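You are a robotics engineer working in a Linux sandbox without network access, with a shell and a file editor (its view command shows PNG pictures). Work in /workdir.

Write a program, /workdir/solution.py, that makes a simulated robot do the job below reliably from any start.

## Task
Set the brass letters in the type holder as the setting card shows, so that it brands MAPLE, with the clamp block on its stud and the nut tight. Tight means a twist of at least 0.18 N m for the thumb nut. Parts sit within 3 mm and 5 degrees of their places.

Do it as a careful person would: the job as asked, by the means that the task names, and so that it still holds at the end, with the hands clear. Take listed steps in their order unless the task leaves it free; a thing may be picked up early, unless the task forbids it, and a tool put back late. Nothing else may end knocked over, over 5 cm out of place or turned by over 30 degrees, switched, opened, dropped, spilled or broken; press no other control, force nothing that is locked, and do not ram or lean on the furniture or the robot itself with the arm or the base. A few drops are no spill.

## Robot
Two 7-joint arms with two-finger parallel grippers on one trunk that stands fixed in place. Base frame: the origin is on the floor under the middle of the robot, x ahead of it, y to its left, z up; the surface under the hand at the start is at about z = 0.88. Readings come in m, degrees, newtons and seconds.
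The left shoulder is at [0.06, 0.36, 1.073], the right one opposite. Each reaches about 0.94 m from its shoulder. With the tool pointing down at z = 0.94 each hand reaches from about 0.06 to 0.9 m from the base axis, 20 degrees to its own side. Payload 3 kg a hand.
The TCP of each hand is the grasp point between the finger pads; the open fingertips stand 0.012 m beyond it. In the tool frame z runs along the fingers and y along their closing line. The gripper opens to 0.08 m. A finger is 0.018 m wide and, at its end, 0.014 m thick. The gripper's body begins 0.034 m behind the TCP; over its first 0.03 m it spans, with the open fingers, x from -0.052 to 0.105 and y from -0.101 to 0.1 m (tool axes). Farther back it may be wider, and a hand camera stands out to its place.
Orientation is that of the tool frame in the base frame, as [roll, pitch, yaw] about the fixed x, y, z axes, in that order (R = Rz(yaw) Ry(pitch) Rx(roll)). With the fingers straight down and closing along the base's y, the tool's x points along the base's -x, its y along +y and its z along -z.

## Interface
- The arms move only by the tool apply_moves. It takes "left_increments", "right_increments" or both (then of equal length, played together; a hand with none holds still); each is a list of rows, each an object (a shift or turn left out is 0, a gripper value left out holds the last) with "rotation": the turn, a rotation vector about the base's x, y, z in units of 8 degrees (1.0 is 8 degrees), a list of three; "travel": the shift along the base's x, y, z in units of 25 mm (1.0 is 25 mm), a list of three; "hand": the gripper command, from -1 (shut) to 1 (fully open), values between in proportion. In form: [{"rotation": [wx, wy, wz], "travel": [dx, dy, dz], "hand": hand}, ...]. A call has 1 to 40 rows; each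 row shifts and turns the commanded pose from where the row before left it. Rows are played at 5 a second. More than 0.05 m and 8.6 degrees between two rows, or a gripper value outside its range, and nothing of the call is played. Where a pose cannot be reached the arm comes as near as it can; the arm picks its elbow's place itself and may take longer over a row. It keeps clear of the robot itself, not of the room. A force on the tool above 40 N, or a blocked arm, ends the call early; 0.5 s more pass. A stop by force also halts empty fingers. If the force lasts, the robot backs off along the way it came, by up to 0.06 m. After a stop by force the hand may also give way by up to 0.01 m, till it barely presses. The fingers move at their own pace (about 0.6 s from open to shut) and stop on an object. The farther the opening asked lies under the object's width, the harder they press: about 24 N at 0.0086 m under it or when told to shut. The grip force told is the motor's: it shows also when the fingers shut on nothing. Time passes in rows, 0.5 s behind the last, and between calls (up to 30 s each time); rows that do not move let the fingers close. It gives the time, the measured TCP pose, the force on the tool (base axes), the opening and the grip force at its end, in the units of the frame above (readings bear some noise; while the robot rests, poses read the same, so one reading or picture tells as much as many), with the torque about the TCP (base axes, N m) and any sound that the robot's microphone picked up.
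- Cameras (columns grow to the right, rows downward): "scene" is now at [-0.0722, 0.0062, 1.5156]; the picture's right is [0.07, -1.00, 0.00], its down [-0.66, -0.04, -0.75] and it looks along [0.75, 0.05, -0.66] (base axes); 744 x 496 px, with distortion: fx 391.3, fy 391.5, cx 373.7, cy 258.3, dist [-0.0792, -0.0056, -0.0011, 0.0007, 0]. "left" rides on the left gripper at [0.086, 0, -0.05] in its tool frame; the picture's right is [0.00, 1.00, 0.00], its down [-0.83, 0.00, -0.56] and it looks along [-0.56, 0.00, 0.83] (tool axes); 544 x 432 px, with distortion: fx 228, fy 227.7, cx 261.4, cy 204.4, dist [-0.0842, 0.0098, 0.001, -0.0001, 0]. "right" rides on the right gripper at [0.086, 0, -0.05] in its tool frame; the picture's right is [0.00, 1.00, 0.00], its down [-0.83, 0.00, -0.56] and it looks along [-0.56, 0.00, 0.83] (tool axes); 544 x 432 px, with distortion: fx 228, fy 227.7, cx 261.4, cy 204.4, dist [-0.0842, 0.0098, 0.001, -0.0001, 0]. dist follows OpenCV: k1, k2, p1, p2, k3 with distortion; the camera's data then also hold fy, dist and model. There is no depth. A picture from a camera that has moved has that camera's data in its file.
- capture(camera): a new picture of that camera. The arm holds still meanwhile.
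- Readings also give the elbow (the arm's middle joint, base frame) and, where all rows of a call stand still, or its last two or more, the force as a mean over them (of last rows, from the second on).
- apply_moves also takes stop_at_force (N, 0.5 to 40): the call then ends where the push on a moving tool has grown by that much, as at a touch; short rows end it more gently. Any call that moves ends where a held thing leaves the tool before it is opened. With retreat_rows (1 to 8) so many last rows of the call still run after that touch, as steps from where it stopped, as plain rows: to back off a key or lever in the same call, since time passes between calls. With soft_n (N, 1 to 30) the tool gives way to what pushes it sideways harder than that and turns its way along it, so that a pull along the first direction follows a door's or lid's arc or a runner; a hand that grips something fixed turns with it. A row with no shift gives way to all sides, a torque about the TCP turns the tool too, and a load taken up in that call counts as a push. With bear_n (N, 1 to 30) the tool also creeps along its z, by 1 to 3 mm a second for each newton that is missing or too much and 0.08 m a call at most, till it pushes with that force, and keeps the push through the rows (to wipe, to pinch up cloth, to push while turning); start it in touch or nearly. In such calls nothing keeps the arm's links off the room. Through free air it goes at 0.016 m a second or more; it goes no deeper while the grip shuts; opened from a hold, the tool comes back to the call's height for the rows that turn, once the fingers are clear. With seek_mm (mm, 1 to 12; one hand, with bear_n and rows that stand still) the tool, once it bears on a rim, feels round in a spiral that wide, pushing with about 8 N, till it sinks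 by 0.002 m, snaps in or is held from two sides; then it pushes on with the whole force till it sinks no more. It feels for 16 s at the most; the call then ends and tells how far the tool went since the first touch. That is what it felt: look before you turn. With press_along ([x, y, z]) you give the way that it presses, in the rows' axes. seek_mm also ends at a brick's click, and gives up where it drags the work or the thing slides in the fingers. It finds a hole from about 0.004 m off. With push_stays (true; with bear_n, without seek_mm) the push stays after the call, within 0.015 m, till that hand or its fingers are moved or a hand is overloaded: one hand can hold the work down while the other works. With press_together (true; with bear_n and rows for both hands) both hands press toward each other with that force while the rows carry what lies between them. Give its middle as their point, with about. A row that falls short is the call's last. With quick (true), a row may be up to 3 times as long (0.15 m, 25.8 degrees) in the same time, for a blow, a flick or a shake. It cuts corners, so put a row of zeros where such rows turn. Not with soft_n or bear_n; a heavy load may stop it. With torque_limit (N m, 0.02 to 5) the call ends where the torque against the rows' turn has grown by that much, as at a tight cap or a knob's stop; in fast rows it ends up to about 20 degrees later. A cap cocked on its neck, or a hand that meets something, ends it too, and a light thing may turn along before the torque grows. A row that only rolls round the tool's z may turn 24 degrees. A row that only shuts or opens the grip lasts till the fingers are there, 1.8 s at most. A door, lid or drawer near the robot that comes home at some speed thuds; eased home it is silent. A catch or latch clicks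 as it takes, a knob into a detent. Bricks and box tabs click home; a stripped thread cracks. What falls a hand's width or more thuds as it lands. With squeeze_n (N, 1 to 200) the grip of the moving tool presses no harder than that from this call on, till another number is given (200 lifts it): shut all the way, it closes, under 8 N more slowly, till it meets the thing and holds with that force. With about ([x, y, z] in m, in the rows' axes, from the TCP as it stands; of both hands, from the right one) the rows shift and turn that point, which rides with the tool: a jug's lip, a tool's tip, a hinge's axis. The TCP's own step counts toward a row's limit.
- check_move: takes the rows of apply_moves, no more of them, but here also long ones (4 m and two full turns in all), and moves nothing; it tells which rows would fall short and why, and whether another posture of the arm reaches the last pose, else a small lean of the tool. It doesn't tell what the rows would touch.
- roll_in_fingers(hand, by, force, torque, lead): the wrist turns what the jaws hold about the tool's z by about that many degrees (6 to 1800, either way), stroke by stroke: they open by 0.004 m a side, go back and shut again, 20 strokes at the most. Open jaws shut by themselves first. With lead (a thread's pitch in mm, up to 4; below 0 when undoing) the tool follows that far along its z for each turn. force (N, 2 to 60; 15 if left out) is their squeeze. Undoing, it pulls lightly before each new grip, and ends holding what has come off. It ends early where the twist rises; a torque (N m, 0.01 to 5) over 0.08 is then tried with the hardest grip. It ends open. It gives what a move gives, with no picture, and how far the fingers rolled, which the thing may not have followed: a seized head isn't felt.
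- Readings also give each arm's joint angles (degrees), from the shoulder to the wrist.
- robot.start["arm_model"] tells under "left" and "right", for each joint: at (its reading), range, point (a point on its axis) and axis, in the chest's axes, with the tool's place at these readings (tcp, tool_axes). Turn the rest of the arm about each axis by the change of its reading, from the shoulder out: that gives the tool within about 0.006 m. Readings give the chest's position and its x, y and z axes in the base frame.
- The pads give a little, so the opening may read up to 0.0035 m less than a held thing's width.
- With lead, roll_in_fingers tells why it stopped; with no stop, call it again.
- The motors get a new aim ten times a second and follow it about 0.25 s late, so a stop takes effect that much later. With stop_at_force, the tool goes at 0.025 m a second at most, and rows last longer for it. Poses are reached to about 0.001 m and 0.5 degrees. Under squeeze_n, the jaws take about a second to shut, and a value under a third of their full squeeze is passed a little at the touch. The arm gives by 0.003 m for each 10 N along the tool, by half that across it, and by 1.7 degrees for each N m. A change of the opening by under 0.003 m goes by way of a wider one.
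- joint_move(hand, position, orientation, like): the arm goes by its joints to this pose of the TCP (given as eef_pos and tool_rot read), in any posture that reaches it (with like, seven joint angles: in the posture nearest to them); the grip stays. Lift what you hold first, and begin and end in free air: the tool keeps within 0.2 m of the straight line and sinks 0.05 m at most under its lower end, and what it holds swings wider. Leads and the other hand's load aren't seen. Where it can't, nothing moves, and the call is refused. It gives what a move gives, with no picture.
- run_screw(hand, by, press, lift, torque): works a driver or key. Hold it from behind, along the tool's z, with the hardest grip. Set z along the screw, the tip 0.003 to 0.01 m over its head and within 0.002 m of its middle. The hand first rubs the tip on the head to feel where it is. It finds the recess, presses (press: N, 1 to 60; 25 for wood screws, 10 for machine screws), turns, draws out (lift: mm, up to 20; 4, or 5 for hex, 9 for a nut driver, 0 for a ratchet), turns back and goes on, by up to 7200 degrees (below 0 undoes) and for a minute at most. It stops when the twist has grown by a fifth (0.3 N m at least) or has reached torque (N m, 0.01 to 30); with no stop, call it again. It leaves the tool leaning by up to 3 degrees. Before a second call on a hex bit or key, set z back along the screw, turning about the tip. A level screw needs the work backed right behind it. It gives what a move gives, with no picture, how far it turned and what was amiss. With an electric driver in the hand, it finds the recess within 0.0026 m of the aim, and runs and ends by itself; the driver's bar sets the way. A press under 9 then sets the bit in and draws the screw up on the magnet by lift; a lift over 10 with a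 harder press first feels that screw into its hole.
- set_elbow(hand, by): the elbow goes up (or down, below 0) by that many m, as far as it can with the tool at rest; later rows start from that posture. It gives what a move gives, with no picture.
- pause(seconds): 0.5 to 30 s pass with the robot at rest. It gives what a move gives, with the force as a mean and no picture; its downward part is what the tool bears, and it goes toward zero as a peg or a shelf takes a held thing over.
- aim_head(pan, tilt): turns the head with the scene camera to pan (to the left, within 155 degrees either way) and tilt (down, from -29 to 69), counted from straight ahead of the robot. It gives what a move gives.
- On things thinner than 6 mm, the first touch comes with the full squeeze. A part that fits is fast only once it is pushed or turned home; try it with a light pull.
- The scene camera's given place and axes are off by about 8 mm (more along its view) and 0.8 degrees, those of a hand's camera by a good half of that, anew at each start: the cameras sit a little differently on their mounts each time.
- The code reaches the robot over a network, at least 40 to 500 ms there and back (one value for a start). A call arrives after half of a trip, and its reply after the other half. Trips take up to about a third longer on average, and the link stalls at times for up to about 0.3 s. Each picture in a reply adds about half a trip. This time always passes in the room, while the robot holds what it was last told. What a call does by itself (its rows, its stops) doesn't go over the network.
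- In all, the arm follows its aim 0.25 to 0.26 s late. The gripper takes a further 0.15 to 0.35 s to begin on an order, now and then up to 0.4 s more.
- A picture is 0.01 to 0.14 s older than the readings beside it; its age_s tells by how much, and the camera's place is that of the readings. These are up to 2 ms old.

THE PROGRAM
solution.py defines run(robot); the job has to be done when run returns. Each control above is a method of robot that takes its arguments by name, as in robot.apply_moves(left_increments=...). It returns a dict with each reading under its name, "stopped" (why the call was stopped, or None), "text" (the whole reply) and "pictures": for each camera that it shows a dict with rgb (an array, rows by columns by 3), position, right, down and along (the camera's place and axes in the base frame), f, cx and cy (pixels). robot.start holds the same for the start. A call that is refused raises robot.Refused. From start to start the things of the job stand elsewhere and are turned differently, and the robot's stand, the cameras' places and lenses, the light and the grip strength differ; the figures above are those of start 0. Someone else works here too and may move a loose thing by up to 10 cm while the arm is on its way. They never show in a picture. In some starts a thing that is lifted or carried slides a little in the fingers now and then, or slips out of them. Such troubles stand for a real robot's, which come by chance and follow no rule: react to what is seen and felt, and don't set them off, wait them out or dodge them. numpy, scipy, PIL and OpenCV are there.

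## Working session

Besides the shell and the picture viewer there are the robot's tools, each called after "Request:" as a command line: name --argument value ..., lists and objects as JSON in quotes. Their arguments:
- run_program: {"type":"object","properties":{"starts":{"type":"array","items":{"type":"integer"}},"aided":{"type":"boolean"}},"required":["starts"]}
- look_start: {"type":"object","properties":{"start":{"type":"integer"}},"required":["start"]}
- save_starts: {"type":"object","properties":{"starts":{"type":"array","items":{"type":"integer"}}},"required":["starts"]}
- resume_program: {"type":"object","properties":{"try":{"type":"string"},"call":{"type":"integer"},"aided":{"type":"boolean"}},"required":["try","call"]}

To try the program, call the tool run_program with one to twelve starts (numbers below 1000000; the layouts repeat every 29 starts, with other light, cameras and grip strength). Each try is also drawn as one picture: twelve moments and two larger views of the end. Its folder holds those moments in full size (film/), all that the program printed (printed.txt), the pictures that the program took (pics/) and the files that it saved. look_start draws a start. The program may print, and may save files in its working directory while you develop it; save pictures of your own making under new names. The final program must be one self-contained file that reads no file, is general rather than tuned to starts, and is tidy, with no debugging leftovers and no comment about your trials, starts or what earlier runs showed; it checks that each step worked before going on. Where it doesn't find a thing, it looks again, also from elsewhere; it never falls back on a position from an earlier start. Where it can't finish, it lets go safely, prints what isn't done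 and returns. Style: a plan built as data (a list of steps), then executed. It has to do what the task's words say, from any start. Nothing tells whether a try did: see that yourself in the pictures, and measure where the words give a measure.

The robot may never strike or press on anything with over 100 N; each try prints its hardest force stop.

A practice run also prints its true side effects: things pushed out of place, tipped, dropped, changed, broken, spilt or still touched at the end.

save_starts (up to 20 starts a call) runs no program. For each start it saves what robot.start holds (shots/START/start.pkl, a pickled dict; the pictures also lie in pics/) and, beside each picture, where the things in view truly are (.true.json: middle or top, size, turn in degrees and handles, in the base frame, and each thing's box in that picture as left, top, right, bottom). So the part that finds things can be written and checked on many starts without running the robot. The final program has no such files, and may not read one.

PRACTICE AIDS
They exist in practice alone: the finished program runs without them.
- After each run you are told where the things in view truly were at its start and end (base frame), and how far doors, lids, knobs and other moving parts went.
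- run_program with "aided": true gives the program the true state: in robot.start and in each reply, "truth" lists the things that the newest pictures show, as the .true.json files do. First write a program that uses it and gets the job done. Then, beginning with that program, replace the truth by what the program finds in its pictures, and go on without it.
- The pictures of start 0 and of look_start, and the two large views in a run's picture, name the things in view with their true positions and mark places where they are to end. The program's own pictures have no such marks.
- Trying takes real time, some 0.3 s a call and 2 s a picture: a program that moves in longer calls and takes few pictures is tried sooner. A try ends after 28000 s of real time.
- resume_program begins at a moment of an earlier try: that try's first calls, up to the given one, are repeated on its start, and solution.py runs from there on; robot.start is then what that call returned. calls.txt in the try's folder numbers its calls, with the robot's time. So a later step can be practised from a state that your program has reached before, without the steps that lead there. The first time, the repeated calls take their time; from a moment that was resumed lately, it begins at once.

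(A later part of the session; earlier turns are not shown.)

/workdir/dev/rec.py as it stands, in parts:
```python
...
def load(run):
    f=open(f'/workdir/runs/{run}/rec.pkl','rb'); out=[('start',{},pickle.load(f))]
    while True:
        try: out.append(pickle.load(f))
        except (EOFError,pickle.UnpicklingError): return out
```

```bash
cd /workdir; cat src/f_grasp.py; cat dev/wrap.py; cat tr.sh mk.sh; ls runs runs/022*
```

```text
# ---------------------------------------------------------------- choosing grasps and places

HOVER = .045                        # over a grasp, from where the camera sees the part
RUN_IN = .007                       # a letter is let into the channel so far short of its place
FLIPS = {2: ((-25, 55), (-26, 46), (-15, 57)), 0: ((50, -28), (45, -27))}   # tilts to take and to set down a block


@dataclass(eq=False)
class Grasp:
    thing: Thing
    pose: Pose
    width: float
    opening: float
    cost: float = 0.

    def skin(self):
        """Points all over the part, in the tool's frame."""
        x, y, z = self.thing.size
        return self.pose.to_own(self.thing.to_base(skin((-x / 2, x / 2, -y / 2, y / 2, 0, z), .006)))

    def fits(self, width):
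        return abs(width - self.width) < (.003 if self.thing.name in HOME else .007)

    def centred(self, point):
        """The grasp as it is with the tool at that point: the fingers draw the part to their middle."""
        pose = replace(self.pose, point=point)
        closing = pose.axes[:, 1]
        thing = replace(self.thing, foot=self.thing.foot + closing * ((point - self.pose.point) @ closing))
        return replace(self, pose=pose, thing=thing)

    def room(self, relief):
        """The clearance of the open hand on its way down, and of the fingers as they shut."""
        return float(min(relief.clearance(self.pose.to_base(hand_skin(round(opening, 3))))
                         for opening in (self.opening, self.width + .003)))


@dataclass
class Move:
    """An arm, its grasp of a part, and the tool's pose where the part is put."""
    arm: Arm
    grasp: Grasp
    place: Pose
    cost: float
    result: Thing = None            # the part as it then lies on the bench; None if it goes in the holder


def grasp_of(thing, turn, tilt=0., shift=0., spare=.012, higher=0.):
    """The grasp at a turn from the part's yaw, shifted along the part's x (its y if turned across).
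    Fingers that come askew turn the part square as they shut."""
    across, askew = (0, 0) if thing.name == "nut" else (round(turn / 90) % 2, abs(wrap(turn, 90)))
    tips = higher + max(.003, thing.size[2] - (.011 if thing.name in WIDTH else .006 if thing.name == "clamp" else .015))
    pose = Pose(thing.to_base([0, shift, 0] if across else [shift, 0, 0]), thing.yaw + turn, tilt)
    pose = pose.moved(-PAD * pose.axes[:, 2] * [1, 1, 0])
    pose = pose.moved(up(tips + .012 * heading(tilt)[0] + .009 * abs(heading(tilt)[1])))
    width, length = thing.size[1 - across], thing.size[across]
    opening = np.dot([width, length], heading(askew)[:2]) + spare
    return Grasp(thing, pose, width, opening, 150 * higher + abs(tilt) / 40 + askew / 8 + (spare < .01) * .6)


def seating_grasps(thing):
    """The grasps from which a part can go straight into the holder."""
    if thing.name == "nut":
        ways = product(range(0, 360, 30), [0])
    elif thing.name == "clamp":
        ways = product((0, 180), (.002, .007, -.004))
    else:
        clear = max(0., .010 - thing.size[0] / 2)       # of the letter before it in the row
        ways = product((0, 180), (clear, clear + .003))
    return [replace(grasp, cost=grasp.cost + 50 * abs(shift)) for turn, shift in ways for spare in (.012, .006)
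            for grasp in [grasp_of(thing, turn, 0, shift, spare)]]


def shifting_grasps(thing):
    """The grasps from which a part can be put elsewhere as it is."""
    highers = dict(clamp=[0], stray=np.arange(0, min(thing.size[2] - .005, .0125), .002)).get(thing.name, (0, .0035))
    return [replace(grasp, cost=grasp.cost + 100 * abs(shift) + 2 * (thing.name == "stray" and turn % 180 > 0))
            for turn, tilt, shift, spare, higher in
            product(range(0, 360, 18), (0, -15, 15, -27, 27, 40), (0, -.005, .005), (.012, .006), highers)
            if not shift or thing.name != "nut" and turn % 90 == 0
            for grasp in [grasp_of(thing, turn, tilt, shift, spare, higher)]]


def flipping_grasps(block):
    """The grasps of a block near its face, each with the tilt at which it is then set down on end."""
    shift = min(block.size[0] / 2 - .0065, .003 if block.name == "stray" else 1)
    return [(replace(grasp, cost=grasp.cost + (80 - abs(end - start)) / 6 + higher * 100), end)
            for quarter, tilts in FLIPS.items() for start, end in tilts
            for spare, higher in product((.012, .006), (0, .002))
            for grasp in [grasp_of(block, 90 * quarter, start, shift, spare, higher)]]


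def alike(a, b, distance, angle):
    """Whether two poses of the tool are about the same."""
    return span(a.point, b.point) < distance and max(abs(wrap(a.yaw - b.yaw, 180)), abs(a.tilt - b.tilt)) < angle


def wrist_clear(arm, pose, relief):
    ring = [heading(angle) * radius - up(depth)
            for angle in range(0, 360, 30) for radius, depth in ((.03, .07), (.07, .04))]
    return bool(relief.rise(arm.wrist(pose) + np.array(ring), .008) < 0)


def seating_strain(arm, pose, relief):
    """The arm's strain at a pose over the holder; more than 1 where the hand's body has no room there."""
    return arm.strain(pose) if relief.clearance(pose.to_base(hand_skin(0, False))) >= .003 else 1.5


class Planner:
    """Chooses among the ways to move a part: the clearest and easiest one that an arm reaches."""

    def __init__(self, bench, arms):
        self.bench, self.arms = bench, arms
        self.failed = []            # the poses of grasps that came to nothing
        self.spent = []             # the poses at which parts were put down, or were to be

    def takes(self, grasps, relief):
        """Each arm with each of the grasps that is clear and within its reach, the best first."""
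        options = []
        for grasp in grasps:
            room = grasp.room(relief)
            tried = sum(alike(grasp.pose, old, .008, 20) for old in self.failed)
            for arm in self.arms if room else ():
                pose = arm.wound(grasp.pose)
                strain = arm.strain(pose)
                if strain < 1 and wrist_clear(arm, pose, relief):
                    cost = grasp.cost + .3 * MARGINS.index(room) ** 2 + 2 * strain ** 2 + 8 * tried + arm.parked
                    options.append((arm, replace(grasp, pose=pose, cost=cost), grasp))
        return sorted(options, key=lambda option: option[1].cost)

    @staticmethod
    def reached(moves):
        """Those among the best moves that the robot finds within reach."""
        for move in sorted(moves, key=lambda m: m.cost)[:16]:
            pick, place = move.grasp.pose, move.place
            if move.arm.reaches([pick.moved(up(.08)), pick, pick.moved(up(.06)), place.moved(up(.06)), place]):
                yield move

    def seatings(self, thing, relief):
        """The moves of a part straight to its place in the holder."""
        for arm, grasp, _ in self.takes(seating_grasps(thing), relief):
            for turn in range(0, 360, 45) if thing.name == "nut" else [0]:
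                place = arm.wound(grasp.pose.carried(thing, self.bench.place(thing.name).shifted(0, 0, turn)))
                if seating_strain(arm, place, relief) < 1:
                    swing = abs(place.yaw - grasp.pose.yaw) / 300
                    yield Move(arm, grasp, place, grasp.cost + 2 * arm.strain(place) ** 2 + swing)

    def setting_down(self, arm, grasp, tilt, relief):
        """The best moves that put a grasped part on a free spot, from where it can be taken well."""
        points, rooms = self.bench.free_spots(relief)
        thing, flipped = grasp.thing, abs(tilt - grasp.pose.tilt) > 45
        body = Pose(np.zeros(3), 0, tilt).to_base(grasp.skin())
        tips = Pose(np.zeros(3), 0, tilt).to_base(hand_skin(0))[:, 2].min() - .003
        tool = Pose(-np.r_[body.mean(0)[:2], min(body[:, 2].min(), tips) if thing.name == "stray" else body[:, 2].min()], 0, tilt)
        result = Thing(thing.name, np.zeros(3), thing.yaw - grasp.pose.yaw, thing.size, face=thing.face)
        if flipped:
            result = Thing(thing.name, np.zeros(3), 0, (thing.size[2], thing.size[1], BODY + RELIEF))
            thens = [[grasp_of(result, turn), grasp_of(result, turn + 90)] for turn in (0, 180)]
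        elif thing.name == "block":
            thens = [[g] for g, _ in flipping_grasps(result)[::4]]
        else:
            thens = [[grasp_of(result, turn)] for turn in (0, 180)]

        def clear(pose, opening, yaw):
            cloud = Thing(thing.name, np.zeros(3), yaw, thing.size).to_base(pose.to_base(hand_skin(round(opening, 3))))
            return relief.rise(points[:, None] + cloud[cloud[:, 2] < .13], .005) < -.0012

        def onward(other, grasp, frame):
            """The strain of taking the part up from there with that grasp, and of seating it."""
            pose = Pose(frame.to_base(grasp.pose.point), frame.yaw + grasp.pose.yaw, grasp.pose.tilt)
            return max(other.strain(pose), at_holder[other, grasp]) + .3 * (other is not arm)

        at_holder = {(other, then[0]): 0 if result.name not in HOME else seating_strain(
            other, then[0].pose.carried(result, self.bench.place(thing.name)), relief)
            for other in self.arms for then in thens}
        moves = []
        for yaw in range(0, 360, 20):
            usable = clear(tool, grasp.opening, yaw)
            if not usable.any():
                continue
            ready = [np.all([clear(g.pose, g.opening, yaw) for g in then], 0) for then in thens]
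            for index in np.flatnonzero(usable):
                frame = replace(result, foot=points[index], yaw=yaw)
                place = arm.wound(Pose(frame.to_base(tool.point), yaw, tilt))
                if arm.strain(place) >= 1:
                    continue
                after = min([onward(other, then[0], frame)
                             for then, free in zip(thens, ready) if free[index] for other in self.arms] + [1.5])
                needed = np.hypot(*result.size[:2]) / 2 + .02
                cost = (grasp.cost + 2 * arm.strain(place) ** 2 + 3 * after ** 2 + 200 * max(0., needed - rooms[index])
                        + 3 * span(frame.foot, thing.foot) + abs(place.yaw - grasp.pose.yaw) / 300
                        + 3 * sum(alike(place, old, .025, 30) for old in self.spent))
                if rooms[index] > needed - .015:
                    moves.append(Move(arm, grasp, place, cost, replace(frame, yaw=wrap(yaw + result.yaw))))
        best = []
        for move in sorted(moves, key=lambda m: m.cost):
            if len(best) < 4 and not any(alike(move.place, b.place, .03, 30) for b in best):
                best += [move] * wrist_clear(arm, move.place, relief)
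        return best

    def settings_down(self, tilts, relief):
        """Good moves to free spots from grasps, each given with the tilt at which it is set down."""
        moves, kinds = [], set()
        for arm, grasp, given in self.takes(tilts, relief):
            kind = arm.side, round(grasp.pose.yaw), np.sign(grasp.pose.tilt)
            if kind not in kinds and len(kinds) < 8 and sum(m.cost < grasp.cost + 1 for m in moves) < 4:
                kinds.add(kind)
                moves += self.setting_down(arm, grasp, tilts[given], relief)
        return moves

    def furthering(self, thing, relief):
        """The best move that seats a part or stands a block on end, or None."""
        if thing.name in HOME:
            moves = self.seatings(thing, relief)
        else:
            moves = self.settings_down(dict(flipping_grasps(thing)), relief) if thing.face else []
        return next(self.reached(moves), None)

    def shifting(self, thing, relief):
        """The best move of a part to a free spot, if possible to one from which the work goes on; or None."""
        first = None
        for move in self.reached(self.settings_down({g: g.pose.tilt for g in shifting_grasps(thing)}, relief)):
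            if not (thing.name in HOME or thing.face) or self.furthering(move.result, relief):
                return move
            first = first or move
        return first


# ================= practice wrapper (not part of the final program)
import pickle as _pk, time as _tm, traceback as _tb
_run = run
class _Rec:
    def __init__(s, r):
        s.r = r; s.Refused = r.Refused; s.start = {k: v for k, v in r.start.items() if k != 'truth'}
        s.f = open('rec.pkl', 'wb'); _pk.dump(r.start, s.f); s.t = open('trace.txt', 'w'); s.clock = 0; s.n = 0; s.truth = {}; s.see(r.start)
        s.first = dict(s.truth)
    def see(s, reply):
        for t in reply.get('truth') or []: s.truth[t['name']] = t
    def log(s, *a): print(f'{s.n:3d} {s.clock:4.0f}', *a, file=s.t, flush=True)
    def __getattr__(s, name):
        def call(**kw):
            s.n += 1
            try: reply = getattr(s.r, name)(**kw)
            except s.Refused as e:
                _pk.dump((name, kw, str(e)), s.f); s.log(name, 'REFUSED', e); raise
            _pk.dump((name, kw, reply), s.f); s.f.flush(); s.clock = reply.get('clock', s.clock); s.see(reply)
            h = kw.get('hand') or kw.get('camera') or ('left' if 'left_increments' in kw else 'right')
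            o = {k: v for k, v in kw.items() if 'increments' not in k and k not in ('hand', 'camera')}
            if name == 'check_move': s.log('   check', h, reply['text'][:150].replace('\n', ' '))
            elif name == 'capture': s.log('   capture', h)
            else:
                extra = [l for l in reply['text'].split('\n') if l.startswith(('fingers rolled', 'the ' + h, 'sound', 'heard'))]
                s.log('   ', name[:5], h[0], len(kw.get(h + '_increments', [])), o or '', reply[h + '_eef_pos'], reply[h + '_tool_rot'], 'F', reply[h + '_contact_force'], 'M', reply[h + '_moment'][2],
                      'w', reply[h + '_gripper_width'], reply[h + '_grasp_force'], (reply['stopped'] or '')[:90], reply.get('sound') or '', *extra)
            return {k: v for k, v in reply.items() if k != 'truth'}
        return call
def _short(a):
    if isinstance(a, Thing): return f'{a.name}{np.round(a.foot, 4).tolist()} {a.yaw:.1f} s{a.score:.2f}/{a.sight:.2f}' + (f' {np.round(np.array(a.size)*1000,1)} face={a.face}' if a.name in ('block', 'stray') else '')
    if isinstance(a, Pose): return f'P{np.round(a.point, 4).tolist()} {a.yaw:.0f} {a.tilt:.0f}'
    if isinstance(a, Move): return f'<{a.arm.side} {_short(a.grasp.thing)} {_short(a.grasp.pose)} o{a.grasp.opening:.3f} -> {_short(a.place)} c{a.cost:.1f} {"shift" if a.result else "seat"}>'
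    if isinstance(a, np.ndarray): return str(np.round(a, 4).tolist())
    if isinstance(a, (list, tuple)): return '[' + ', '.join(map(_short, a)) + ']'
    if isinstance(a, (Arm, View)): return getattr(a, 'side', 'view')
    if isinstance(a, float): return f'{a:.4f}'
    return str(a)[:60]
def _trace(rec, cls, names):
    for name in names.split():
        if hasattr(cls, name):
            def f(self, *a, _g=getattr(cls, name), _n=name, **k):
                rec.log('>', _n, *map(_short, a)); rec.owner = self if cls is Job else getattr(rec, 'owner', None)
                try: r = _g(self, *a, **k)
                except Mishap as e: rec.log('!', _n, e); raise
                if _n == 'take_in': r2 = self.bench.loose
                elif _n == 'follow_holder': r2 = self.holder
                elif _n == 'check_row': r2 = self.bench.seated
                elif _n == 'map_fixtures': r2 = [self.holder] + self.fixtures
                elif _n == 'calibrate': r2 = a[0].camera_error
                else: r2 = r
                if r2 is not None: rec.log('<', _n, _short(r2))
                return r
            setattr(cls, name, f)
def run(robot):
    rec = _Rec(robot); t0 = _tm.process_time()
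    _trace(rec, Job, 'calibrate take_in examine rummage locate choose confirm put_down bring_over in_hand check_row recover look_at_holder')
    _trace(rec, Bench, 'follow_holder map_fixtures')
    _snap = Arm.snap
    def snap(arm, *a, **k):
        v = _snap(arm, *a, **k)
        if arm.load and rec.truth:
            pose, _ = arm.measured(); pose.yaw = arm.measured()[0].yaw; t = arm.load.thing
            exp = pose.to_base(arm.load.pose.to_own(t.to_base(up(t.size[2] / 2 + .001 * (t.name in WIDTH)))))
            tt = min(rec.truth.values(), key=lambda q: np.linalg.norm(np.array(q['centre']) - exp))
            d = pose.to_own(np.array(tt['centre'])) - pose.to_own(exp)
            rec.log('HELD', t.name, np.round(d * 1000, 1), 'tilt', tt.get('tilt'))
            if np.linalg.norm(d) > .002 or tt.get('tilt', 0) > 3: print('held', rec.n, t.name, np.round(d * 1000, 1), 'tilt', tt.get('tilt'))
        return v
    Arm.snap = snap
    _roll = Arm.roll; rec.nuts = []
    def roll(arm, *a):
        r = _roll(arm, *a); n = arm.reply['fingers rolled']
        if rec.truth and (r or a[0] < 360): _snap(arm); rec.nuts.append(f"{n:.0f}{'!' * r}{rec.truth['thumb nut']['yaw'] - rec.truth['type holder']['yaw']:.0f}")
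        return r
    Arm.roll = roll
    try: _run(rec)
    except Exception: print(_tb.format_exc()[-900:])
    if rec.truth:
        print('nut yaw', [r for r in rec.nuts][-5:])
        h = rec.truth['type holder']; H = Thing('holder', np.array([*h['centre'][:2], TABLE]), h['yaw']); out = []
        for n in HOME:
            t = rec.truth.get({'clamp': 'clamp block', 'nut': 'thumb nut'}.get(n, f'letter {n.lower()} type'))
            if t: out.append(f"{n}{np.round((H.to_own([*t['centre'][:2], t['foot_top_z'][0]]) - [HOME[n], 0, RAIL if n == 'nut' else FLOOR]) * 1000).astype(int).tolist()}".replace(' ', ''))
        print('last seen', *out)
    print(f'calls {rec.n} clock {rec.clock:.0f} cpu {_tm.process_time()-t0:.0f}')

# ---- drop injection
import os as _os
_DROPS, _SEED = 0, 2
_run2 = run
def run(robot):
    seed = int(abs(robot.start['left_eef_pos'][0] * 1e4 + robot.start['right_eef_pos'][1] * 1e5)) + _SEED
    rng = np.random.default_rng(seed)
    todo = set(rng.choice(list(HOME), _DROPS, replace=False)) if isinstance(_DROPS, int) else set(_DROPS); state = dict(on=False)
    _go, _bring = Arm.go, Job.bring_over
    def bring(job, *a):
        state['on'] = True
        try: return _bring(job, *a)
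        finally: state['on'] = False
    def go(arm, *poses, **k):
        if state['on'] and arm.load and len(poses) > 1 and arm.load.thing.name in todo:
            todo.discard(arm.load.thing.name)
            keep = [p for p in poses if span(p.point, poses[-1].point) > rng.uniform(0, .06)] or poses[:1]
            _go(arm, *keep, **k); print('DROP', arm.load.thing.name, arm.robot.n, round(span(keep[-1].point, poses[-1].point), 3))
            arm.play([dict(hand=(arm.width + .006) / WIDE * 2 - 1), {}, {}]); arm.play([dict(hand=-1), {}, {}])
            arm.origin = arm.pose.point
            raise Mishap('dropped')
        return _go(arm, *poses, **k)
    Arm.go, Job.bring_over = go, bring
    _run2(robot)
#!/bin/sh
# tr.sh run from to [pattern to drop]
awk -v a=$2 -v b=$3 '$1>=a && $1<=b' /workdir/runs/$1/trace.txt | grep -v "check [lr].*every\|> take_in\|> follow\|> choose\|> confirm\|> bring\|> put_d\|capture\|look_at_holder\|> check_row\|> locate\|> map_f${4:+\|$4}" | sed 's/\b0\.\([0-9]\)/.\1/g; s/, /,/g; s/stopped in row \([0-9]*\) ([a-z]* hand): /STOP\1 /; s/the force on the tool changed.*/force/; s/it sank and bears.*touch:/sank/; s/stop_at_force/f/; s/   */ /g' | cut -c1-${W:-210}
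#!/bin/sh
cd /workdir; cat src/*.py > solution.py; [ "$1" = final ] || cat dev/wrap.py >> solution.py; python -c "import ast;ast.parse(open('solution.py').read())"; wc -l solution.py
runs:
002_start1
003_start0
004_start0
005_start15
005_start18
005_start2
005_start4
005_start7
005_start9
006_start10
007_start7
008_start7
009_start11
010_start14
011_start0
011_start6
012_start10
012_start11
012_start18
012_start2
012_start4
012_start9
013_start10
013_start11
013_start18
013_start2
013_start38
013_start39
013_start4
013_start9
014_start1
014_start11
014_start12
014_start13
014_start3
014_start4
014_start5
014_start8
015_start0
015_start10
015_start14
015_start16
015_start6
015_start7
016_start16
016_start7
017_start10
017_start16
018_start10
018_start16
019_start0
019_start1
019_start12
019_start13
019_start16
019_start19
019_start3
019_start7
020_start0
020_start1
020_start3
021_start11
021_start15
021_start17
021_start18
021_start2
021_start4
021_start8
021_start9
022_start11
022_start17
022_start33
022_start47
022_start8
022_start9

runs/022_start11:
calls.txt
film
film.png
pics
printed.txt
rec.pkl
solution.py
trace.txt

runs/022_start17:
calls.txt
film
film.png
pics
printed.txt
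rec.pkl
solution.py
trace.txt

runs/022_start33:
calls.txt
film
film.png
pics
printed.txt
rec.pkl
solution.py
trace.txt

runs/022_start47:
calls.txt
film
film.png
pics
printed.txt
rec.pkl
solution.py
trace.txt

runs/022_start8:
calls.txt
film
film.png
pics
printed.txt
rec.pkl
solution.py
trace.txt

runs/022_start9:
calls.txt
film
film.png
pics
printed.txt
rec.pkl
solution.py
trace.txt
```

```bash
cd /workdir; cat runs/022_start8/printed.txt; grep -n "roll_" runs/022_start8/trace.txt | head -3; tail -70 runs/022_start8/trace.txt | grep -v "check [lr].*every" | sed 's/\b0\.\([0-9]\)/.\1/g; s/, /,/g; s/   */ /g' | cut -c1-260
```

```text
Hitch: the turning stopped: the grip shut on nothing.
Done.
nut yaw ['2!61', '1!70', '11!59', '17!55', '21!53']
last seen E[1,-1,0] L[1,0,0] P[1,0,0] A[0,0,0] M[14,18,12] clamp[0,0,0] nut[0,0,0]
calls 485 clock 1190 cpu 136
630:424  848     roll_ r 0 {'by': 360, 'force': 40, 'torque': 0.2, 'lead': 0.8} [0.6549, -0.0334, 0.9344] [-179.7, 0.3, -150.5] F [0.5, 0.4, -0.1] M -0.01 w 0.0386 0.1   fingers rolled: 360.0
639:433  913     roll_ r 0 {'by': 720, 'force': 40, 'torque': 0.2, 'lead': 0.8} [0.6557, -0.0338, 0.9326] [178.9, -0.5, -152.0] F [-0.1, -1.0, -0.1] M 0.02 w 0.0383 0.1   fingers rolled: 720.0
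641:435  967     roll_ r 0 {'by': 720, 'force': 40, 'torque': 0.2, 'lead': 0.8} [0.6553, -0.0339, 0.9314] [-179.5, -0.3, -151.7] F [-0.3, -0.9, -0.2] M -0.02 w 0.0383 0.0   fingers rolled: 720.0
421 814 apply r 8 {'stop_at_force': 4} [.6577,-.0332,.9411] [180.0,.0,-150.1] F [-.5,.6,-.4] M -.03 w .0248 41.5 stopped in row 3 (right hand): the force on the tool changed by as much as was asked; the 
422 818 apply r 8 {'bear_n': 5,'seek_mm': 3} [.6554,-.0333,.935] [-180.0,.2,-150.0] F [-.1,.1,-.3] M -.01 w .0248 40.8 stopped in row 8 (right hand): it sank and bears again,or is held from two sides; the com the right tool went since the first touch: [-.0022,
423 819 apply r 5 {'stop_at_force': 4} [.6554,-.0333,.935] [-180.0,.3,-150.0] F [.8,.5,.7] M -.02 w .0248 41.2 stopped in row 3 (right hand): the force on the tool changed by as much as was asked; the 
424 848 roll_ r 0 {'by': 360,'force': 40,'torque': .2,'lead': .8} [.6549,-.0334,.9344] [-179.7,.3,-150.5] F [.5,.4,-.1] M -.01 w .0386 .1 fingers rolled: 360.0
425 850 apply r 3 {'squeeze_n': 40} [.6549,-.0335,.9345] [-179.7,.3,-150.5] F [-.2,-.2,.4] M -.02 w .0246 41.0 
426 852 apply r 11 {'stop_at_force': 2.5} [.6549,-.0335,.9345] [-179.8,.5,-150.5] F [-.4,-.7,.1] M -.01 w .0246 40.5 stopped in row 4 (right hand): the force on the tool changed by as much as was asked; the 
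427 853 apply r 3 {'squeeze_n': 40} [.6558,-.0326,.9346] [179.9,.4,-150.5] F [-.2,-.3,.3] M .01 w .0374 .0 
428 855 apply r 6 [.6544,-.0328,.965] [179.9,.4,-150.5] F [-.8,-.5,.0] M .0 w .0374 .0 
430 858 apply r 5 [.6585,-.0338,.9356] [179.7,-.1,-151.0] F [.0,.2,.2] M -.02 w .0374 .1 
431 859 apply r 3 [.657,-.0327,.9351] [179.7,-.1,-151.0] F [-1.0,.1,-.9] M .0 w .0374 .0 
432 860 apply r 3 [.657,-.0332,.9343] [179.7,-.1,-151.0] F [-1.0,.0,-.2] M .01 w .0374 .0 
433 913 roll_ r 0 {'by': 720,'force': 40,'torque': .2,'lead': .8} [.6557,-.0338,.9326] [178.9,-.5,-152.0] F [-.1,-1.0,-.1] M .02 w .0383 .1 fingers rolled: 720.0
434 914 apply r 3 [.6568,-.0329,.9337] [179.9,.2,-151.0] F [.2,-.1,.0] M .0 w .0383 .2 
435 967 roll_ r 0 {'by': 720,'force': 40,'torque': .2,'lead': .8} [.6553,-.0339,.9314] [-179.5,-.3,-151.7] F [-.3,-.9,-.2] M -.02 w .0383 .0 fingers rolled: 720.0
436 968 apply r 3 [.6572,-.0335,.9318] [180.0,.0,-151.2] F [.7,-1.0,.0] M .02 w .0383 .0 
437 970 apply r 3 [.6572,-.0335,.9319] [180.0,.0,-151.2] F [.4,.4,.3] M -.01 w .0383 .1 
438 971 apply r 3 [.6571,-.0327,.9316] [180.0,.0,-151.2] F [-1.1,-1.0,.3] M .04 w .0383 .0 
439 972 apply r 3 [.6562,-.0338,.932] [180.0,.0,-151.2] F [.4,.1,-.9] M .03 w .0383 .1 
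440 1010 roll_ r 0 {'by': 720,'force': 40,'torque': .2,'lead': .8} [.6561,-.0339,.9308] [-179.8,.4,-104.0] F [.4,.8,-.6] M .05 w .0383 .1 the twist at the wrist rose to the torque asked for fingers rolled: 354.0
441 1010 capture right
442 1013 apply r 9 [.6567,-.0333,.9301] [179.9,-.1,-151.4] F [.8,.1,-.3] M -.01 w .0383 .1 
443 1025 roll_ r 0 {'by': 240,'force': 40,'torque': .2,'lead': .8} [.6569,-.0336,.9301] [-180.0,.0,-158.4] F [-.1,-.5,.3] M .01 w .0396 .0 the twist at the wrist rose to the torque asked for fingers rolled: 1.0
444 1025 capture right
445 1027 apply r 3 [.657,-.0335,.9302] [-180.0,.0,-151.1] F [-.7,.4,.0] M .01 w .0395 .1 
446 1066 roll_ r 0 {'by': 120,'force': 40,'torque': .32,'lead': .8} [.6565,-.0346,.9473] [-179.6,.0,-161.3] F [.5,-.3,.2] M .02 w .0 31.9 the grip shut on nothing fingers rolled: 1.0
446 1066 > recover
447 1068 apply r 3 {'squeeze_n': 40} [.6565,-.0346,.9473] [-179.6,.0,-161.3] F [-.3,-.3,.0] M .03 w .008 .1 
448 1070 apply r 6 [.6557,-.0341,.9774] [179.9,.2,-161.3] F [-.7,.2,.6] M -.01 w .008 .1 
448 1070 > look_at_holder 0
451 1077 apply r 26 [.5997,.0195,.9903] [179.9,.1,.0] F [-.5,.2,.6] M .0 w .008 .1 
452 1077 capture right
452 1077 > follow_holder view
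452 1077 < follow_holder holder[.6566,.0353,.88] -89.4 s0.63/.16
452 1077 < look_at_holder view
454 1084 apply r 24 [.6565,-.0176,.9359] [179.9,.0,-150.2] F [.4,.2,.5] M -.01 w .0382 .0 
455 1085 apply r 3 [.6565,-.0176,.936] [179.9,.1,-150.2] F [-.9,-.2,.2] M .01 w .0382 .1 
456 1086 apply r 3 [.6574,-.0188,.9347] [179.9,.1,-150.2] F [.2,.5,-.3] M .0 w .0382 .1 
457 1088 apply r 3 [.6574,-.0188,.9347] [179.9,.1,-150.2] F [.1,.4,-.2] M -.02 w .0382 .0 
458 1089 apply r 3 [.6574,-.0179,.9347] [179.9,.1,-150.2] F [-.6,-.2,.2] M .0 w .0382 .0 
459 1102 roll_ r 0 {'by': 720,'force': 40,'torque': .2,'lead': .8} [.6576,-.0184,.9345] [179.9,.0,-163.5] F [-.6,.5,-.2] M -.03 w .0392 .0 the twist at the wrist rose to the torque asked for fingers rolled: 2.0
460 1102 capture right
461 1104 apply r 4 [.6575,-.0184,.9301] [-180.0,.0,-150.2] F [.7,-.5,-.6] M -.01 w .0392 .0 
462 1105 apply r 3 [.6575,-.0183,.9301] [-180.0,.0,-150.2] F [.6,.3,.6] M .01 w .0392 .1 
463 1118 roll_ r 0 {'by': 240,'force': 40,'torque': .2,'lead': .8} [.6575,-.0184,.9301] [180.0,.0,-150.4] F [.2,-.2,1.2] M -.02 w .0396 .1 the twist at the wrist rose to the torque asked for fingers rolled: 1.0
464 1118 capture right
465 1119 apply r 3 [.6575,-.0184,.9301] [180.0,.0,-150.4] F [-.7,-.4,-.3] M -.02 w .0396 .1 
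466 1121 apply r 3 [.6575,-.0184,.9301] [180.0,.0,-150.4] F [.8,.2,-.1] M .02 w .0396 .0 
467 1122 apply r 3 [.6567,-.0184,.9302] [180.0,.0,-150.4] F [-.3,.0,.0] M .01 w .0396 .1 
468 1124 apply r 3 [.6568,-.018,.9298] [180.0,.0,-150.4] F [.1,-.4,-.2] M .0 w .0396 .1 
469 1136 roll_ r 0 {'by': 120,'force': 40,'torque': .32,'lead': .8} [.6568,-.0184,.9296] [180.0,.0,-166.9] F [.6,-.1,.2] M .01 w .0383 .0 the twist at the wrist rose to the torque asked for fingers rolled: 11.0
470 1136 capture right
471 1139 apply r 5 [.6566,-.0182,.9298] [-179.9,.0,-150.4] F [-.5,.2,.2] M .02 w .0383 .1 
472 1140 apply r 3 [.6566,-.0182,.9299] [-179.9,.0,-150.4] F [.5,-.1,-.7] M -.01 w .0383 .1 
473 1142 apply r 3 [.6583,-.0181,.9306] [-179.9,.0,-150.4] F [-.1,.0,.8] M -.01 w .0383 .1 
474 1143 apply r 3 [.6572,-.0179,.9308] [-179.9,.0,-150.4] F [.0,.5,.2] M .0 w .0383 .0 
475 1156 roll_ r 0 {'by': 120,'force': 40,'torque': .32,'lead': .8} [.657,-.0181,.9307] [-180.0,.0,-170.1] F [.7,.1,.2] M .0 w .0396 .2 the twist at the wrist rose to the torque asked for fingers rolled: 17.0
476 1156 capture right
477 1159 apply r 5 [.6572,-.0174,.9295] [-179.9,.0,-150.4] F [.6,.9,-.1] M .02 w .0396 .2 
478 1160 apply r 3 [.6572,-.0183,.9296] [-179.9,.0,-150.4] F [-.4,.9,.4] M -.03 w .0396 .1 
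479 1174 roll_ r 0 {'by': 120,'force': 40,'torque': .32,'lead': .8} [.6567,-.0181,.9295] [-180.0,.0,-174.4] F [-.8,-.5,-.2] M .02 w .0396 .1 the twist at the wrist rose to the torque asked for fingers rolled: 21.0
480 1174 capture right
481 1176 apply r 5 [.6564,-.0191,.9502] [-180.0,.0,-174.4] F [.3,-.2,.4] M -.01 w .0396 .1 
482 1178 apply r 3 {'squeeze_n': 40} [.6564,-.0191,.9501] [-180.0,.0,-174.4] F [-.2,-.3,.1] M -.02 w .0 31.8 
483 1181 apply r 16 {'stop_at_force': 3} [.657,-.0181,.9403] [-179.9,.0,-157.3] F [-.6,.2,-.2] M .03 w .0 31.5 stopped in row 11 (right hand): the force on the tool changed by as much as was asked; the 
484 1183 apply r 6 [.6568,-.0183,.9704] [-179.9,.0,-157.4] F [.0,-.4,-.1] M -.01 w .0 31.2 
485 1190 apply r 29 [.3,-.5785,1.1694] [179.9,.0,-179.8] F [.1,.8,-1.5] M .02 w .0 31.6 
```

```bash
cd /workdir; cat dev/load.py dev/rec.py | head -60; cat /tmp/t14.py; grep -n "shut on nothing" runs/*/trace.txt | cut -c1-260; grep "roll_" runs/02*/trace.txt | grep "0.32" | awk '{print $1,$2,$3,$4}' | head -5; ls runs/022_start8/film; tail -45 runs/022_start8/calls.txt | cut -c1-200 | head -12
```

```text
import sys,pickle,numpy as np,cv2,glob,time
sys.path.insert(0,'/workdir/dev')
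import data
def src(upto='z'):
    return ''.join(open(f).read() for f in sorted(glob.glob('/workdir/src/*.py')) if f.split('/')[-1][0]<=upto)
def module(upto='z'):
    import types; m=types.ModuleType('sol'); sys.modules['sol']=m; open('/tmp/sol.py','w').write(src(upto)); exec(compile(src(upto),'/tmp/sol.py','exec'),m.__dict__); return m
def view(S,l):
    hid=[]
    if l['cam']!='scene' and hasattr(S,'finger_solids'):
        p,R=data.tool(l); hid=[s@R.T+p for s in S.finger_solids(l['read'][l['cam']+'_gripper_width'])]
    v=S.View(l['pic'],hid)
    if 'c' in l: v.origin=l['c'].p; v.axes=l['c'].R
    return v
def sheet(ims,cols,out='/workdir/v/a.png',k=1):
    h=max(i.shape[0] for i in ims); w=max(i.shape[1] for i in ims)
    ims=[np.pad(i if i.ndim==3 else np.dstack([i]*3),((0,h-i.shape[0]),(0,w-i.shape[1]),(0,0))) for i in ims]
    while len(ims)%cols: ims.append(ims[0]*0)
    o=np.vstack([np.hstack(ims[i:i+cols]) for i in range(0,len(ims),cols)]).astype(np.uint8)
    cv2.imwrite(out,cv2.resize(o,None,fx=k,fy=k,interpolation=cv2.INTER_AREA if k<1 else cv2.INTER_CUBIC)[...,::-1])
def cueim(v):
    c=v.cues; o=np.zeros(v.rgb.shape,np.float32)
    for k,col in dict(brass=(255,220,0),dark=(0,160,0),wood=(200,0,0),blue=(0,0,255),steel=(0,255,255),bare=(90,90,90)).items(): o+=c[k][...,None]*col
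    return o.clip(0,255)*(0.4+0.6*v.open[...,None])
import pickle
def load(run):
    f=open(f'/workdir/runs/{run}/rec.pkl','rb'); out=[('start',{},pickle.load(f))]
    while True:
        try: out.append(pickle.load(f))
        except (EOFError,pickle.UnpicklingError): return out
import sys; sys.path.insert(0,'dev')
import rec, load, numpy as np
ims=[]
for a in sys.argv[1:]:
    run,*cs=a.split(':'); R=rec.load(run)
    for c in cs:
        i=max(i for i,(n,k,r) in enumerate(R) if n=='capture' and i<=int(c)); ims.append(R[i][2]['pictures'][R[i][1]['camera']]['rgb'][:340])
load.sheet(ims,3)
runs/015_start16/trace.txt:1036:711 2043     roll_ l 0 {'by': 720, 'force': 40, 'torque': 0.27, 'lead': 0.8} [0.5507, -0.0273, 0.9399] [-179.4, 0.0, 101.7] F [0.5, 0.2, 0.4] M 0.02 w 0.0001 14.5 the grip shut on nothing  fingers rolled: 580.0
runs/015_start16/trace.txt:1077:739 2150     roll_ l 0 {'by': 720, 'force': 40, 'torque': 0.27, 'lead': 0.8} [0.5217, -0.0249, 0.9408] [179.5, -1.0, -140.4] F [0.2, -0.5, -0.8] M 0.0 w 0.0 14.9 the grip shut on nothing  fingers rolled: 640.0
runs/015_start16/trace.txt:1150:799 2459     roll_ l 0 {'by': 720, 'force': 40, 'torque': 0.27, 'lead': 0.8} [0.4733, -0.0326, 0.9413] [-179.6, -0.3, -8.1] F [0.3, 0.9, 0.0] M -0.02 w 0.0 15.2 the grip shut on nothing  fingers rolled: 176.0
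runs/021_start4/trace.txt:877:596 1446     roll_ r 0 {'by': 120, 'force': 40, 'torque': 0.32, 'lead': 0.8} [0.6566, -0.0334, 0.9402] [179.8, 0.2, -170.6] F [1.2, 0.5, 0.4] M -0.02 w 0.0001 24.4 the grip shut on nothing  fingers rolled: 21.0
runs/022_start8/trace.txt:652:446 1066     roll_ r 0 {'by': 120, 'force': 40, 'torque': 0.32, 'lead': 0.8} [0.6565, -0.0346, 0.9473] [-179.6, 0.0, -161.3] F [0.5, -0.3, 0.2] M 0.02 w 0.0 31.9 the grip shut on nothing  fingers rolled: 1.0
runs/020_start0/trace.txt:263 615 roll_ l
runs/020_start0/trace.txt:269 629 roll_ l
runs/020_start0/trace.txt:275 650 roll_ l
runs/020_start1/trace.txt:371 956 roll_ r
runs/020_start1/trace.txt:377 979 roll_ r
00_0s.png
01_43s.png
02_70s.png
03_145s.png
04_206s.png
05_264s.png
06_365s.png
07_469s.png
08_655s.png
09_913s.png
10_1026s.png
11_1190s.png
441 1010.1 s capture
442 1012.9 s apply_moves
443 1025.4 s roll_in_fingers
444 1025.7 s capture
445 1027.3 s apply_moves
446 1066.1 s roll_in_fingers
447 1067.9 s apply_moves
448 1069.9 s apply_moves
449 1070.2 s check_move
450 1070.6 s check_move
451 1076.6 s apply_moves
452 1076.9 s capture
```

```bash
cd /workdir; python - <<'E'
import sys; sys.path.insert(0,'dev')
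import rec
for run,cs in (('022_start8',[443,446]),('021_start4',[596])):
    R=rec.load(run)
    for c in cs:
        print(run,c,R[c][0],R[c][1]); print(R[c][2]['text'][:900]); print([ (t['name'],t['centre'],t['yaw']) for t in R[c][2].get('truth') or [] if t['name'] in('thumb nut','type holder','letter m type')])
E
python /tmp/t14.py 022_start8:441:444:452:460:470:480; sed -n 860,882p runs/021_start4/trace.txt | sed 's/\b0\.\([0-9]\)/.\1/g; s/, /,/g; s/   */ /g' | cut -c1-240
```

```text
022_start8 443 roll_in_fingers {'hand': 'right', 'by': 240, 'force': 40, 'torque': 0.2, 'lead': 0.8}
clock: 1025.4
left_eef_pos: [0.2999, 0.5812, 1.1698]
left_tool_rot: [179.7, -0.2, -179.9]
left_contact_force: [-0.4, -0.4, -0.2]
left_mean force: [-0.04, 0.03, 0.11]
left_moment: [-0.01, 0.01, 0.02]
left_gripper_width: 0.0315
left_grasp_force: 0.1
left_joint angles: [93.6, 52.0, -149.2, 141.3, 23.5, 86.5, -67.6]
left_elbow: [0.0882, 0.1548, 1.3241]
right_eef_pos: [0.6569, -0.0336, 0.9301]
right_tool_rot: [-180.0, 0.0, -158.4]
right_contact_force: [-0.1, -0.5, 0.3]
right_mean force: [-0.03, -0.68, -0.17]
right_moment: [-0.01, 0.02, 0.01]
right_gripper_width: 0.0396
right_grasp_force: 0.0
right_joint angles: [21.4, 31.7, 8.5, 95.2, -5.5, 53.6, 10.3]
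right_elbow: [0.2736, -0.2627, 1.2986]
chest position: [0.0, 0.0, 1.0731]
chest axes: [[1.0, 0.0, 0.0], [0.0, 1.0, 0.0], [0.0, 0.0, 1.0]]
head pan, tilt: [-3.0, 37.9]
fingers rolled: 1.0
strokes: 2
stopped: the twist at the wrist rose to the to
[('letter m type', [0.656, 0.013, 0.915], -90.0), ('thumb nut', [0.656, -0.034, 0.921], -24.0), ('type holder', [0.656, 0.02, 0.903], -90.0)]
022_start8 446 roll_in_fingers {'hand': 'right', 'by': 120, 'force': 40, 'torque': 0.32, 'lead': 0.8}
clock: 1066.1
left_eef_pos: [0.2999, 0.5812, 1.1698]
left_tool_rot: [179.7, -0.2, -179.9]
left_contact_force: [0.6, -0.1, 0.1]
left_mean force: [0.02, -0.09, -0.07]
left_moment: [0.0, 0.01, -0.01]
left_gripper_width: 0.0315
left_grasp_force: 0.0
left_joint angles: [93.6, 52.0, -149.2, 141.3, 23.6, 86.5, -67.6]
left_elbow: [0.0888, 0.151, 1.3257]
right_eef_pos: [0.6565, -0.0346, 0.9473]
right_tool_rot: [-179.6, 0.0, -161.3]
right_contact_force: [0.5, -0.3, 0.2]
right_mean force: [0.05, 0.0, 0.03]
right_moment: [-0.02, 0.0, 0.02]
right_gripper_width: 0.0
right_grasp_force: 31.9
right_joint angles: [22.1, 30.2, 7.8, 94.8, -5.2, 55.4, 13.1]
right_elbow: [0.2677, -0.2641, 1.3011]
chest position: [0.0, 0.0, 1.0731]
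chest axes: [[1.0, 0.0, 0.0], [0.0, 1.0, 0.0], [0.0, 0.0, 1.0]]
head pan, tilt: [-3.0, 37.9]
fingers rolled: 1.0
strokes: 1
stopped: the grip shut on nothing
[('letter m type', [0.669, 0.013, 0.927], -93.0), ('thumb nut', [0.658, -0.019, 0.921], -28.0), ('type holder', [0.657, 0.035, 0.903], -89.0)]
021_start4 596 roll_in_fingers {'hand': 'right', 'by': 120, 'force': 40, 'torque': 0.32, 'lead': 0.8}
clock: 1445.8
left_eef_pos: [0.2989, 0.5796, 1.17]
left_tool_rot: [179.7, 0.2, 179.8]
left_contact_force: [0.3, -0.9, -0.4]
left_mean force: [-0.02, 0.01, 0.02]
left_moment: [-0.02, 0.0, 0.02]
left_gripper_width: 0.0333
left_grasp_force: 0.1
left_joint angles: [2.6, -53.1, -31.4, 141.5, -24.8, 87.1, -16.5]
left_elbow: [-0.1472, 0.4131, 1.3187]
right_eef_pos: [0.6566, -0.0334, 0.9402]
right_tool_rot: [179.8, 0.2, -170.6]
right_contact_force: [1.2, 0.5, 0.4]
right_mean force: [0.0, 0.12, 0.33]
right_moment: [0.01, 0.0, -0.02]
right_gripper_width: 0.0001
right_grasp_force: 24.4
right_joint angles: [22.4, 30.6, 7.3, 95.2, -4.4, 54.2, 21.9]
right_elbow: [0.2699, -0.2626, 1.3045]
chest position: [0.0, 0.0003, 1.0729]
chest axes: [[1.0, 0.0, 0.0], [0.0, 1.0, 0.0], [0.0, 0.0, 1.0]]
head pan, tilt: [0.3, 38.0]
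fingers rolled: 21.0
strokes: 1
stopped: the grip shut on nothing
[('letter m type', [0.658, 0.027, 0.915], -89.0), ('thumb nut', [0.659, -0.019, 0.921], -6.0), ('type holder', [0.658, 0.035, 0.903], -89.0)]
579 1229 apply r 3 [.6573,-.0342,.9351] [-180.0,-.2,-151.4] F [.0,.0,.2] M -.02 w .0375 .1 
580 1231 apply r 3 [.6564,-.033,.935] [-180.0,-.2,-151.4] F [-.6,.1,-.8] M -.01 w .0375 .0 
581 1232 apply r 3 [.6564,-.0329,.935] [-180.0,-.2,-151.4] F [.1,-.9,-.1] M -.02 w .0375 .2 
582 1234 apply r 3 [.6564,-.0339,.9352] [-180.0,-.2,-151.4] F [.0,.5,.1] M .01 w .0375 .1 
583 1286 roll_ r 0 {'by': 720,'force': 40,'torque': .2,'lead': .8} [.6542,-.0346,.9331] [-179.6,-.5,-151.5] F [-.3,-1.4,.0] M -.01 w .0387 .2 fingers rolled: 720.0
584 1288 apply r 3 [.6562,-.0336,.9334] [-179.8,.2,-151.5] F [.0,.1,-.5] M -.02 w .0387 .1 
585 1289 apply r 3 [.6562,-.0336,.9333] [-179.8,.2,-151.5] F [-.1,-.4,-.3] M -.02 w .0387 .0 
586 1291 apply r 3 [.657,-.0337,.9333] [-179.8,.2,-151.5] F [-.1,.5,-.7] M -.04 w .0387 .1 
587 1343 roll_ r 0 {'by': 720,'force': 40,'torque': .2,'lead': .8} [.6548,-.0345,.9313] [-179.3,.6,-151.9] F [-.1,.8,-.2] M .02 w .0387 .1 fingers rolled: 720.0
588 1345 apply r 3 [.6568,-.0338,.9312] [179.8,-.1,-151.4] F [.0,.5,-.4] M .02 w .0387 .1 
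589 1383 roll_ r 0 {'by': 720,'force': 40,'torque': .2,'lead': .8} [.6543,-.0348,.9303] [179.9,-.3,-110.5] F [.1,1.1,.0] M .02 w .0387 .0 the twist at the wrist rose to the torque asked for fingers rolled: 355.0
590 1383 capture right
591 1386 apply r 8 [.6565,-.0333,.9312] [180.0,.1,-151.4] F [.5,-1.2,.9] M .01 w .0382 .1 
592 1400 roll_ r 0 {'by': 240,'force': 40,'torque': .2,'lead': .8} [.6562,-.0346,.9311] [180.0,.1,-175.4] F [.6,.1,-.6] M -.01 w .0397 .1 the twist at the wrist rose to the torque asked for fingers rolled: 22.0
593 1400 capture right
594 1403 apply r 6 [.6564,-.034,.9301] [-179.9,.2,-151.5] F [-.6,-.1,.6] M .05 w .0396 .1 
595 1404 apply r 3 [.6565,-.0337,.9301] [-179.9,.2,-151.5] F [-.2,-2.6,.3] M .03 w .0393 .1 
596 1446 roll_ r 0 {'by': 120,'force': 40,'torque': .32,'lead': .8} [.6566,-.0334,.9402] [179.8,.2,-170.6] F [1.2,.5,.4] M -.02 w .0001 24.4 the grip shut on nothing fingers rolled: 21.0
596 1446 > recover
597 1448 apply r 3 {'squeeze_n': 40} [.6566,-.0334,.9402] [179.8,.2,-170.6] F [.0,-.6,1.0] M .01 w .0081 .1 
598 1450 apply r 6 [.6563,-.0336,.9705] [179.8,.2,-170.6] F [.2,1.1,.0] M .01 w .0081 .1 
598 1450 > look_at_holder 0
599 1450 check right every row is in reach
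```

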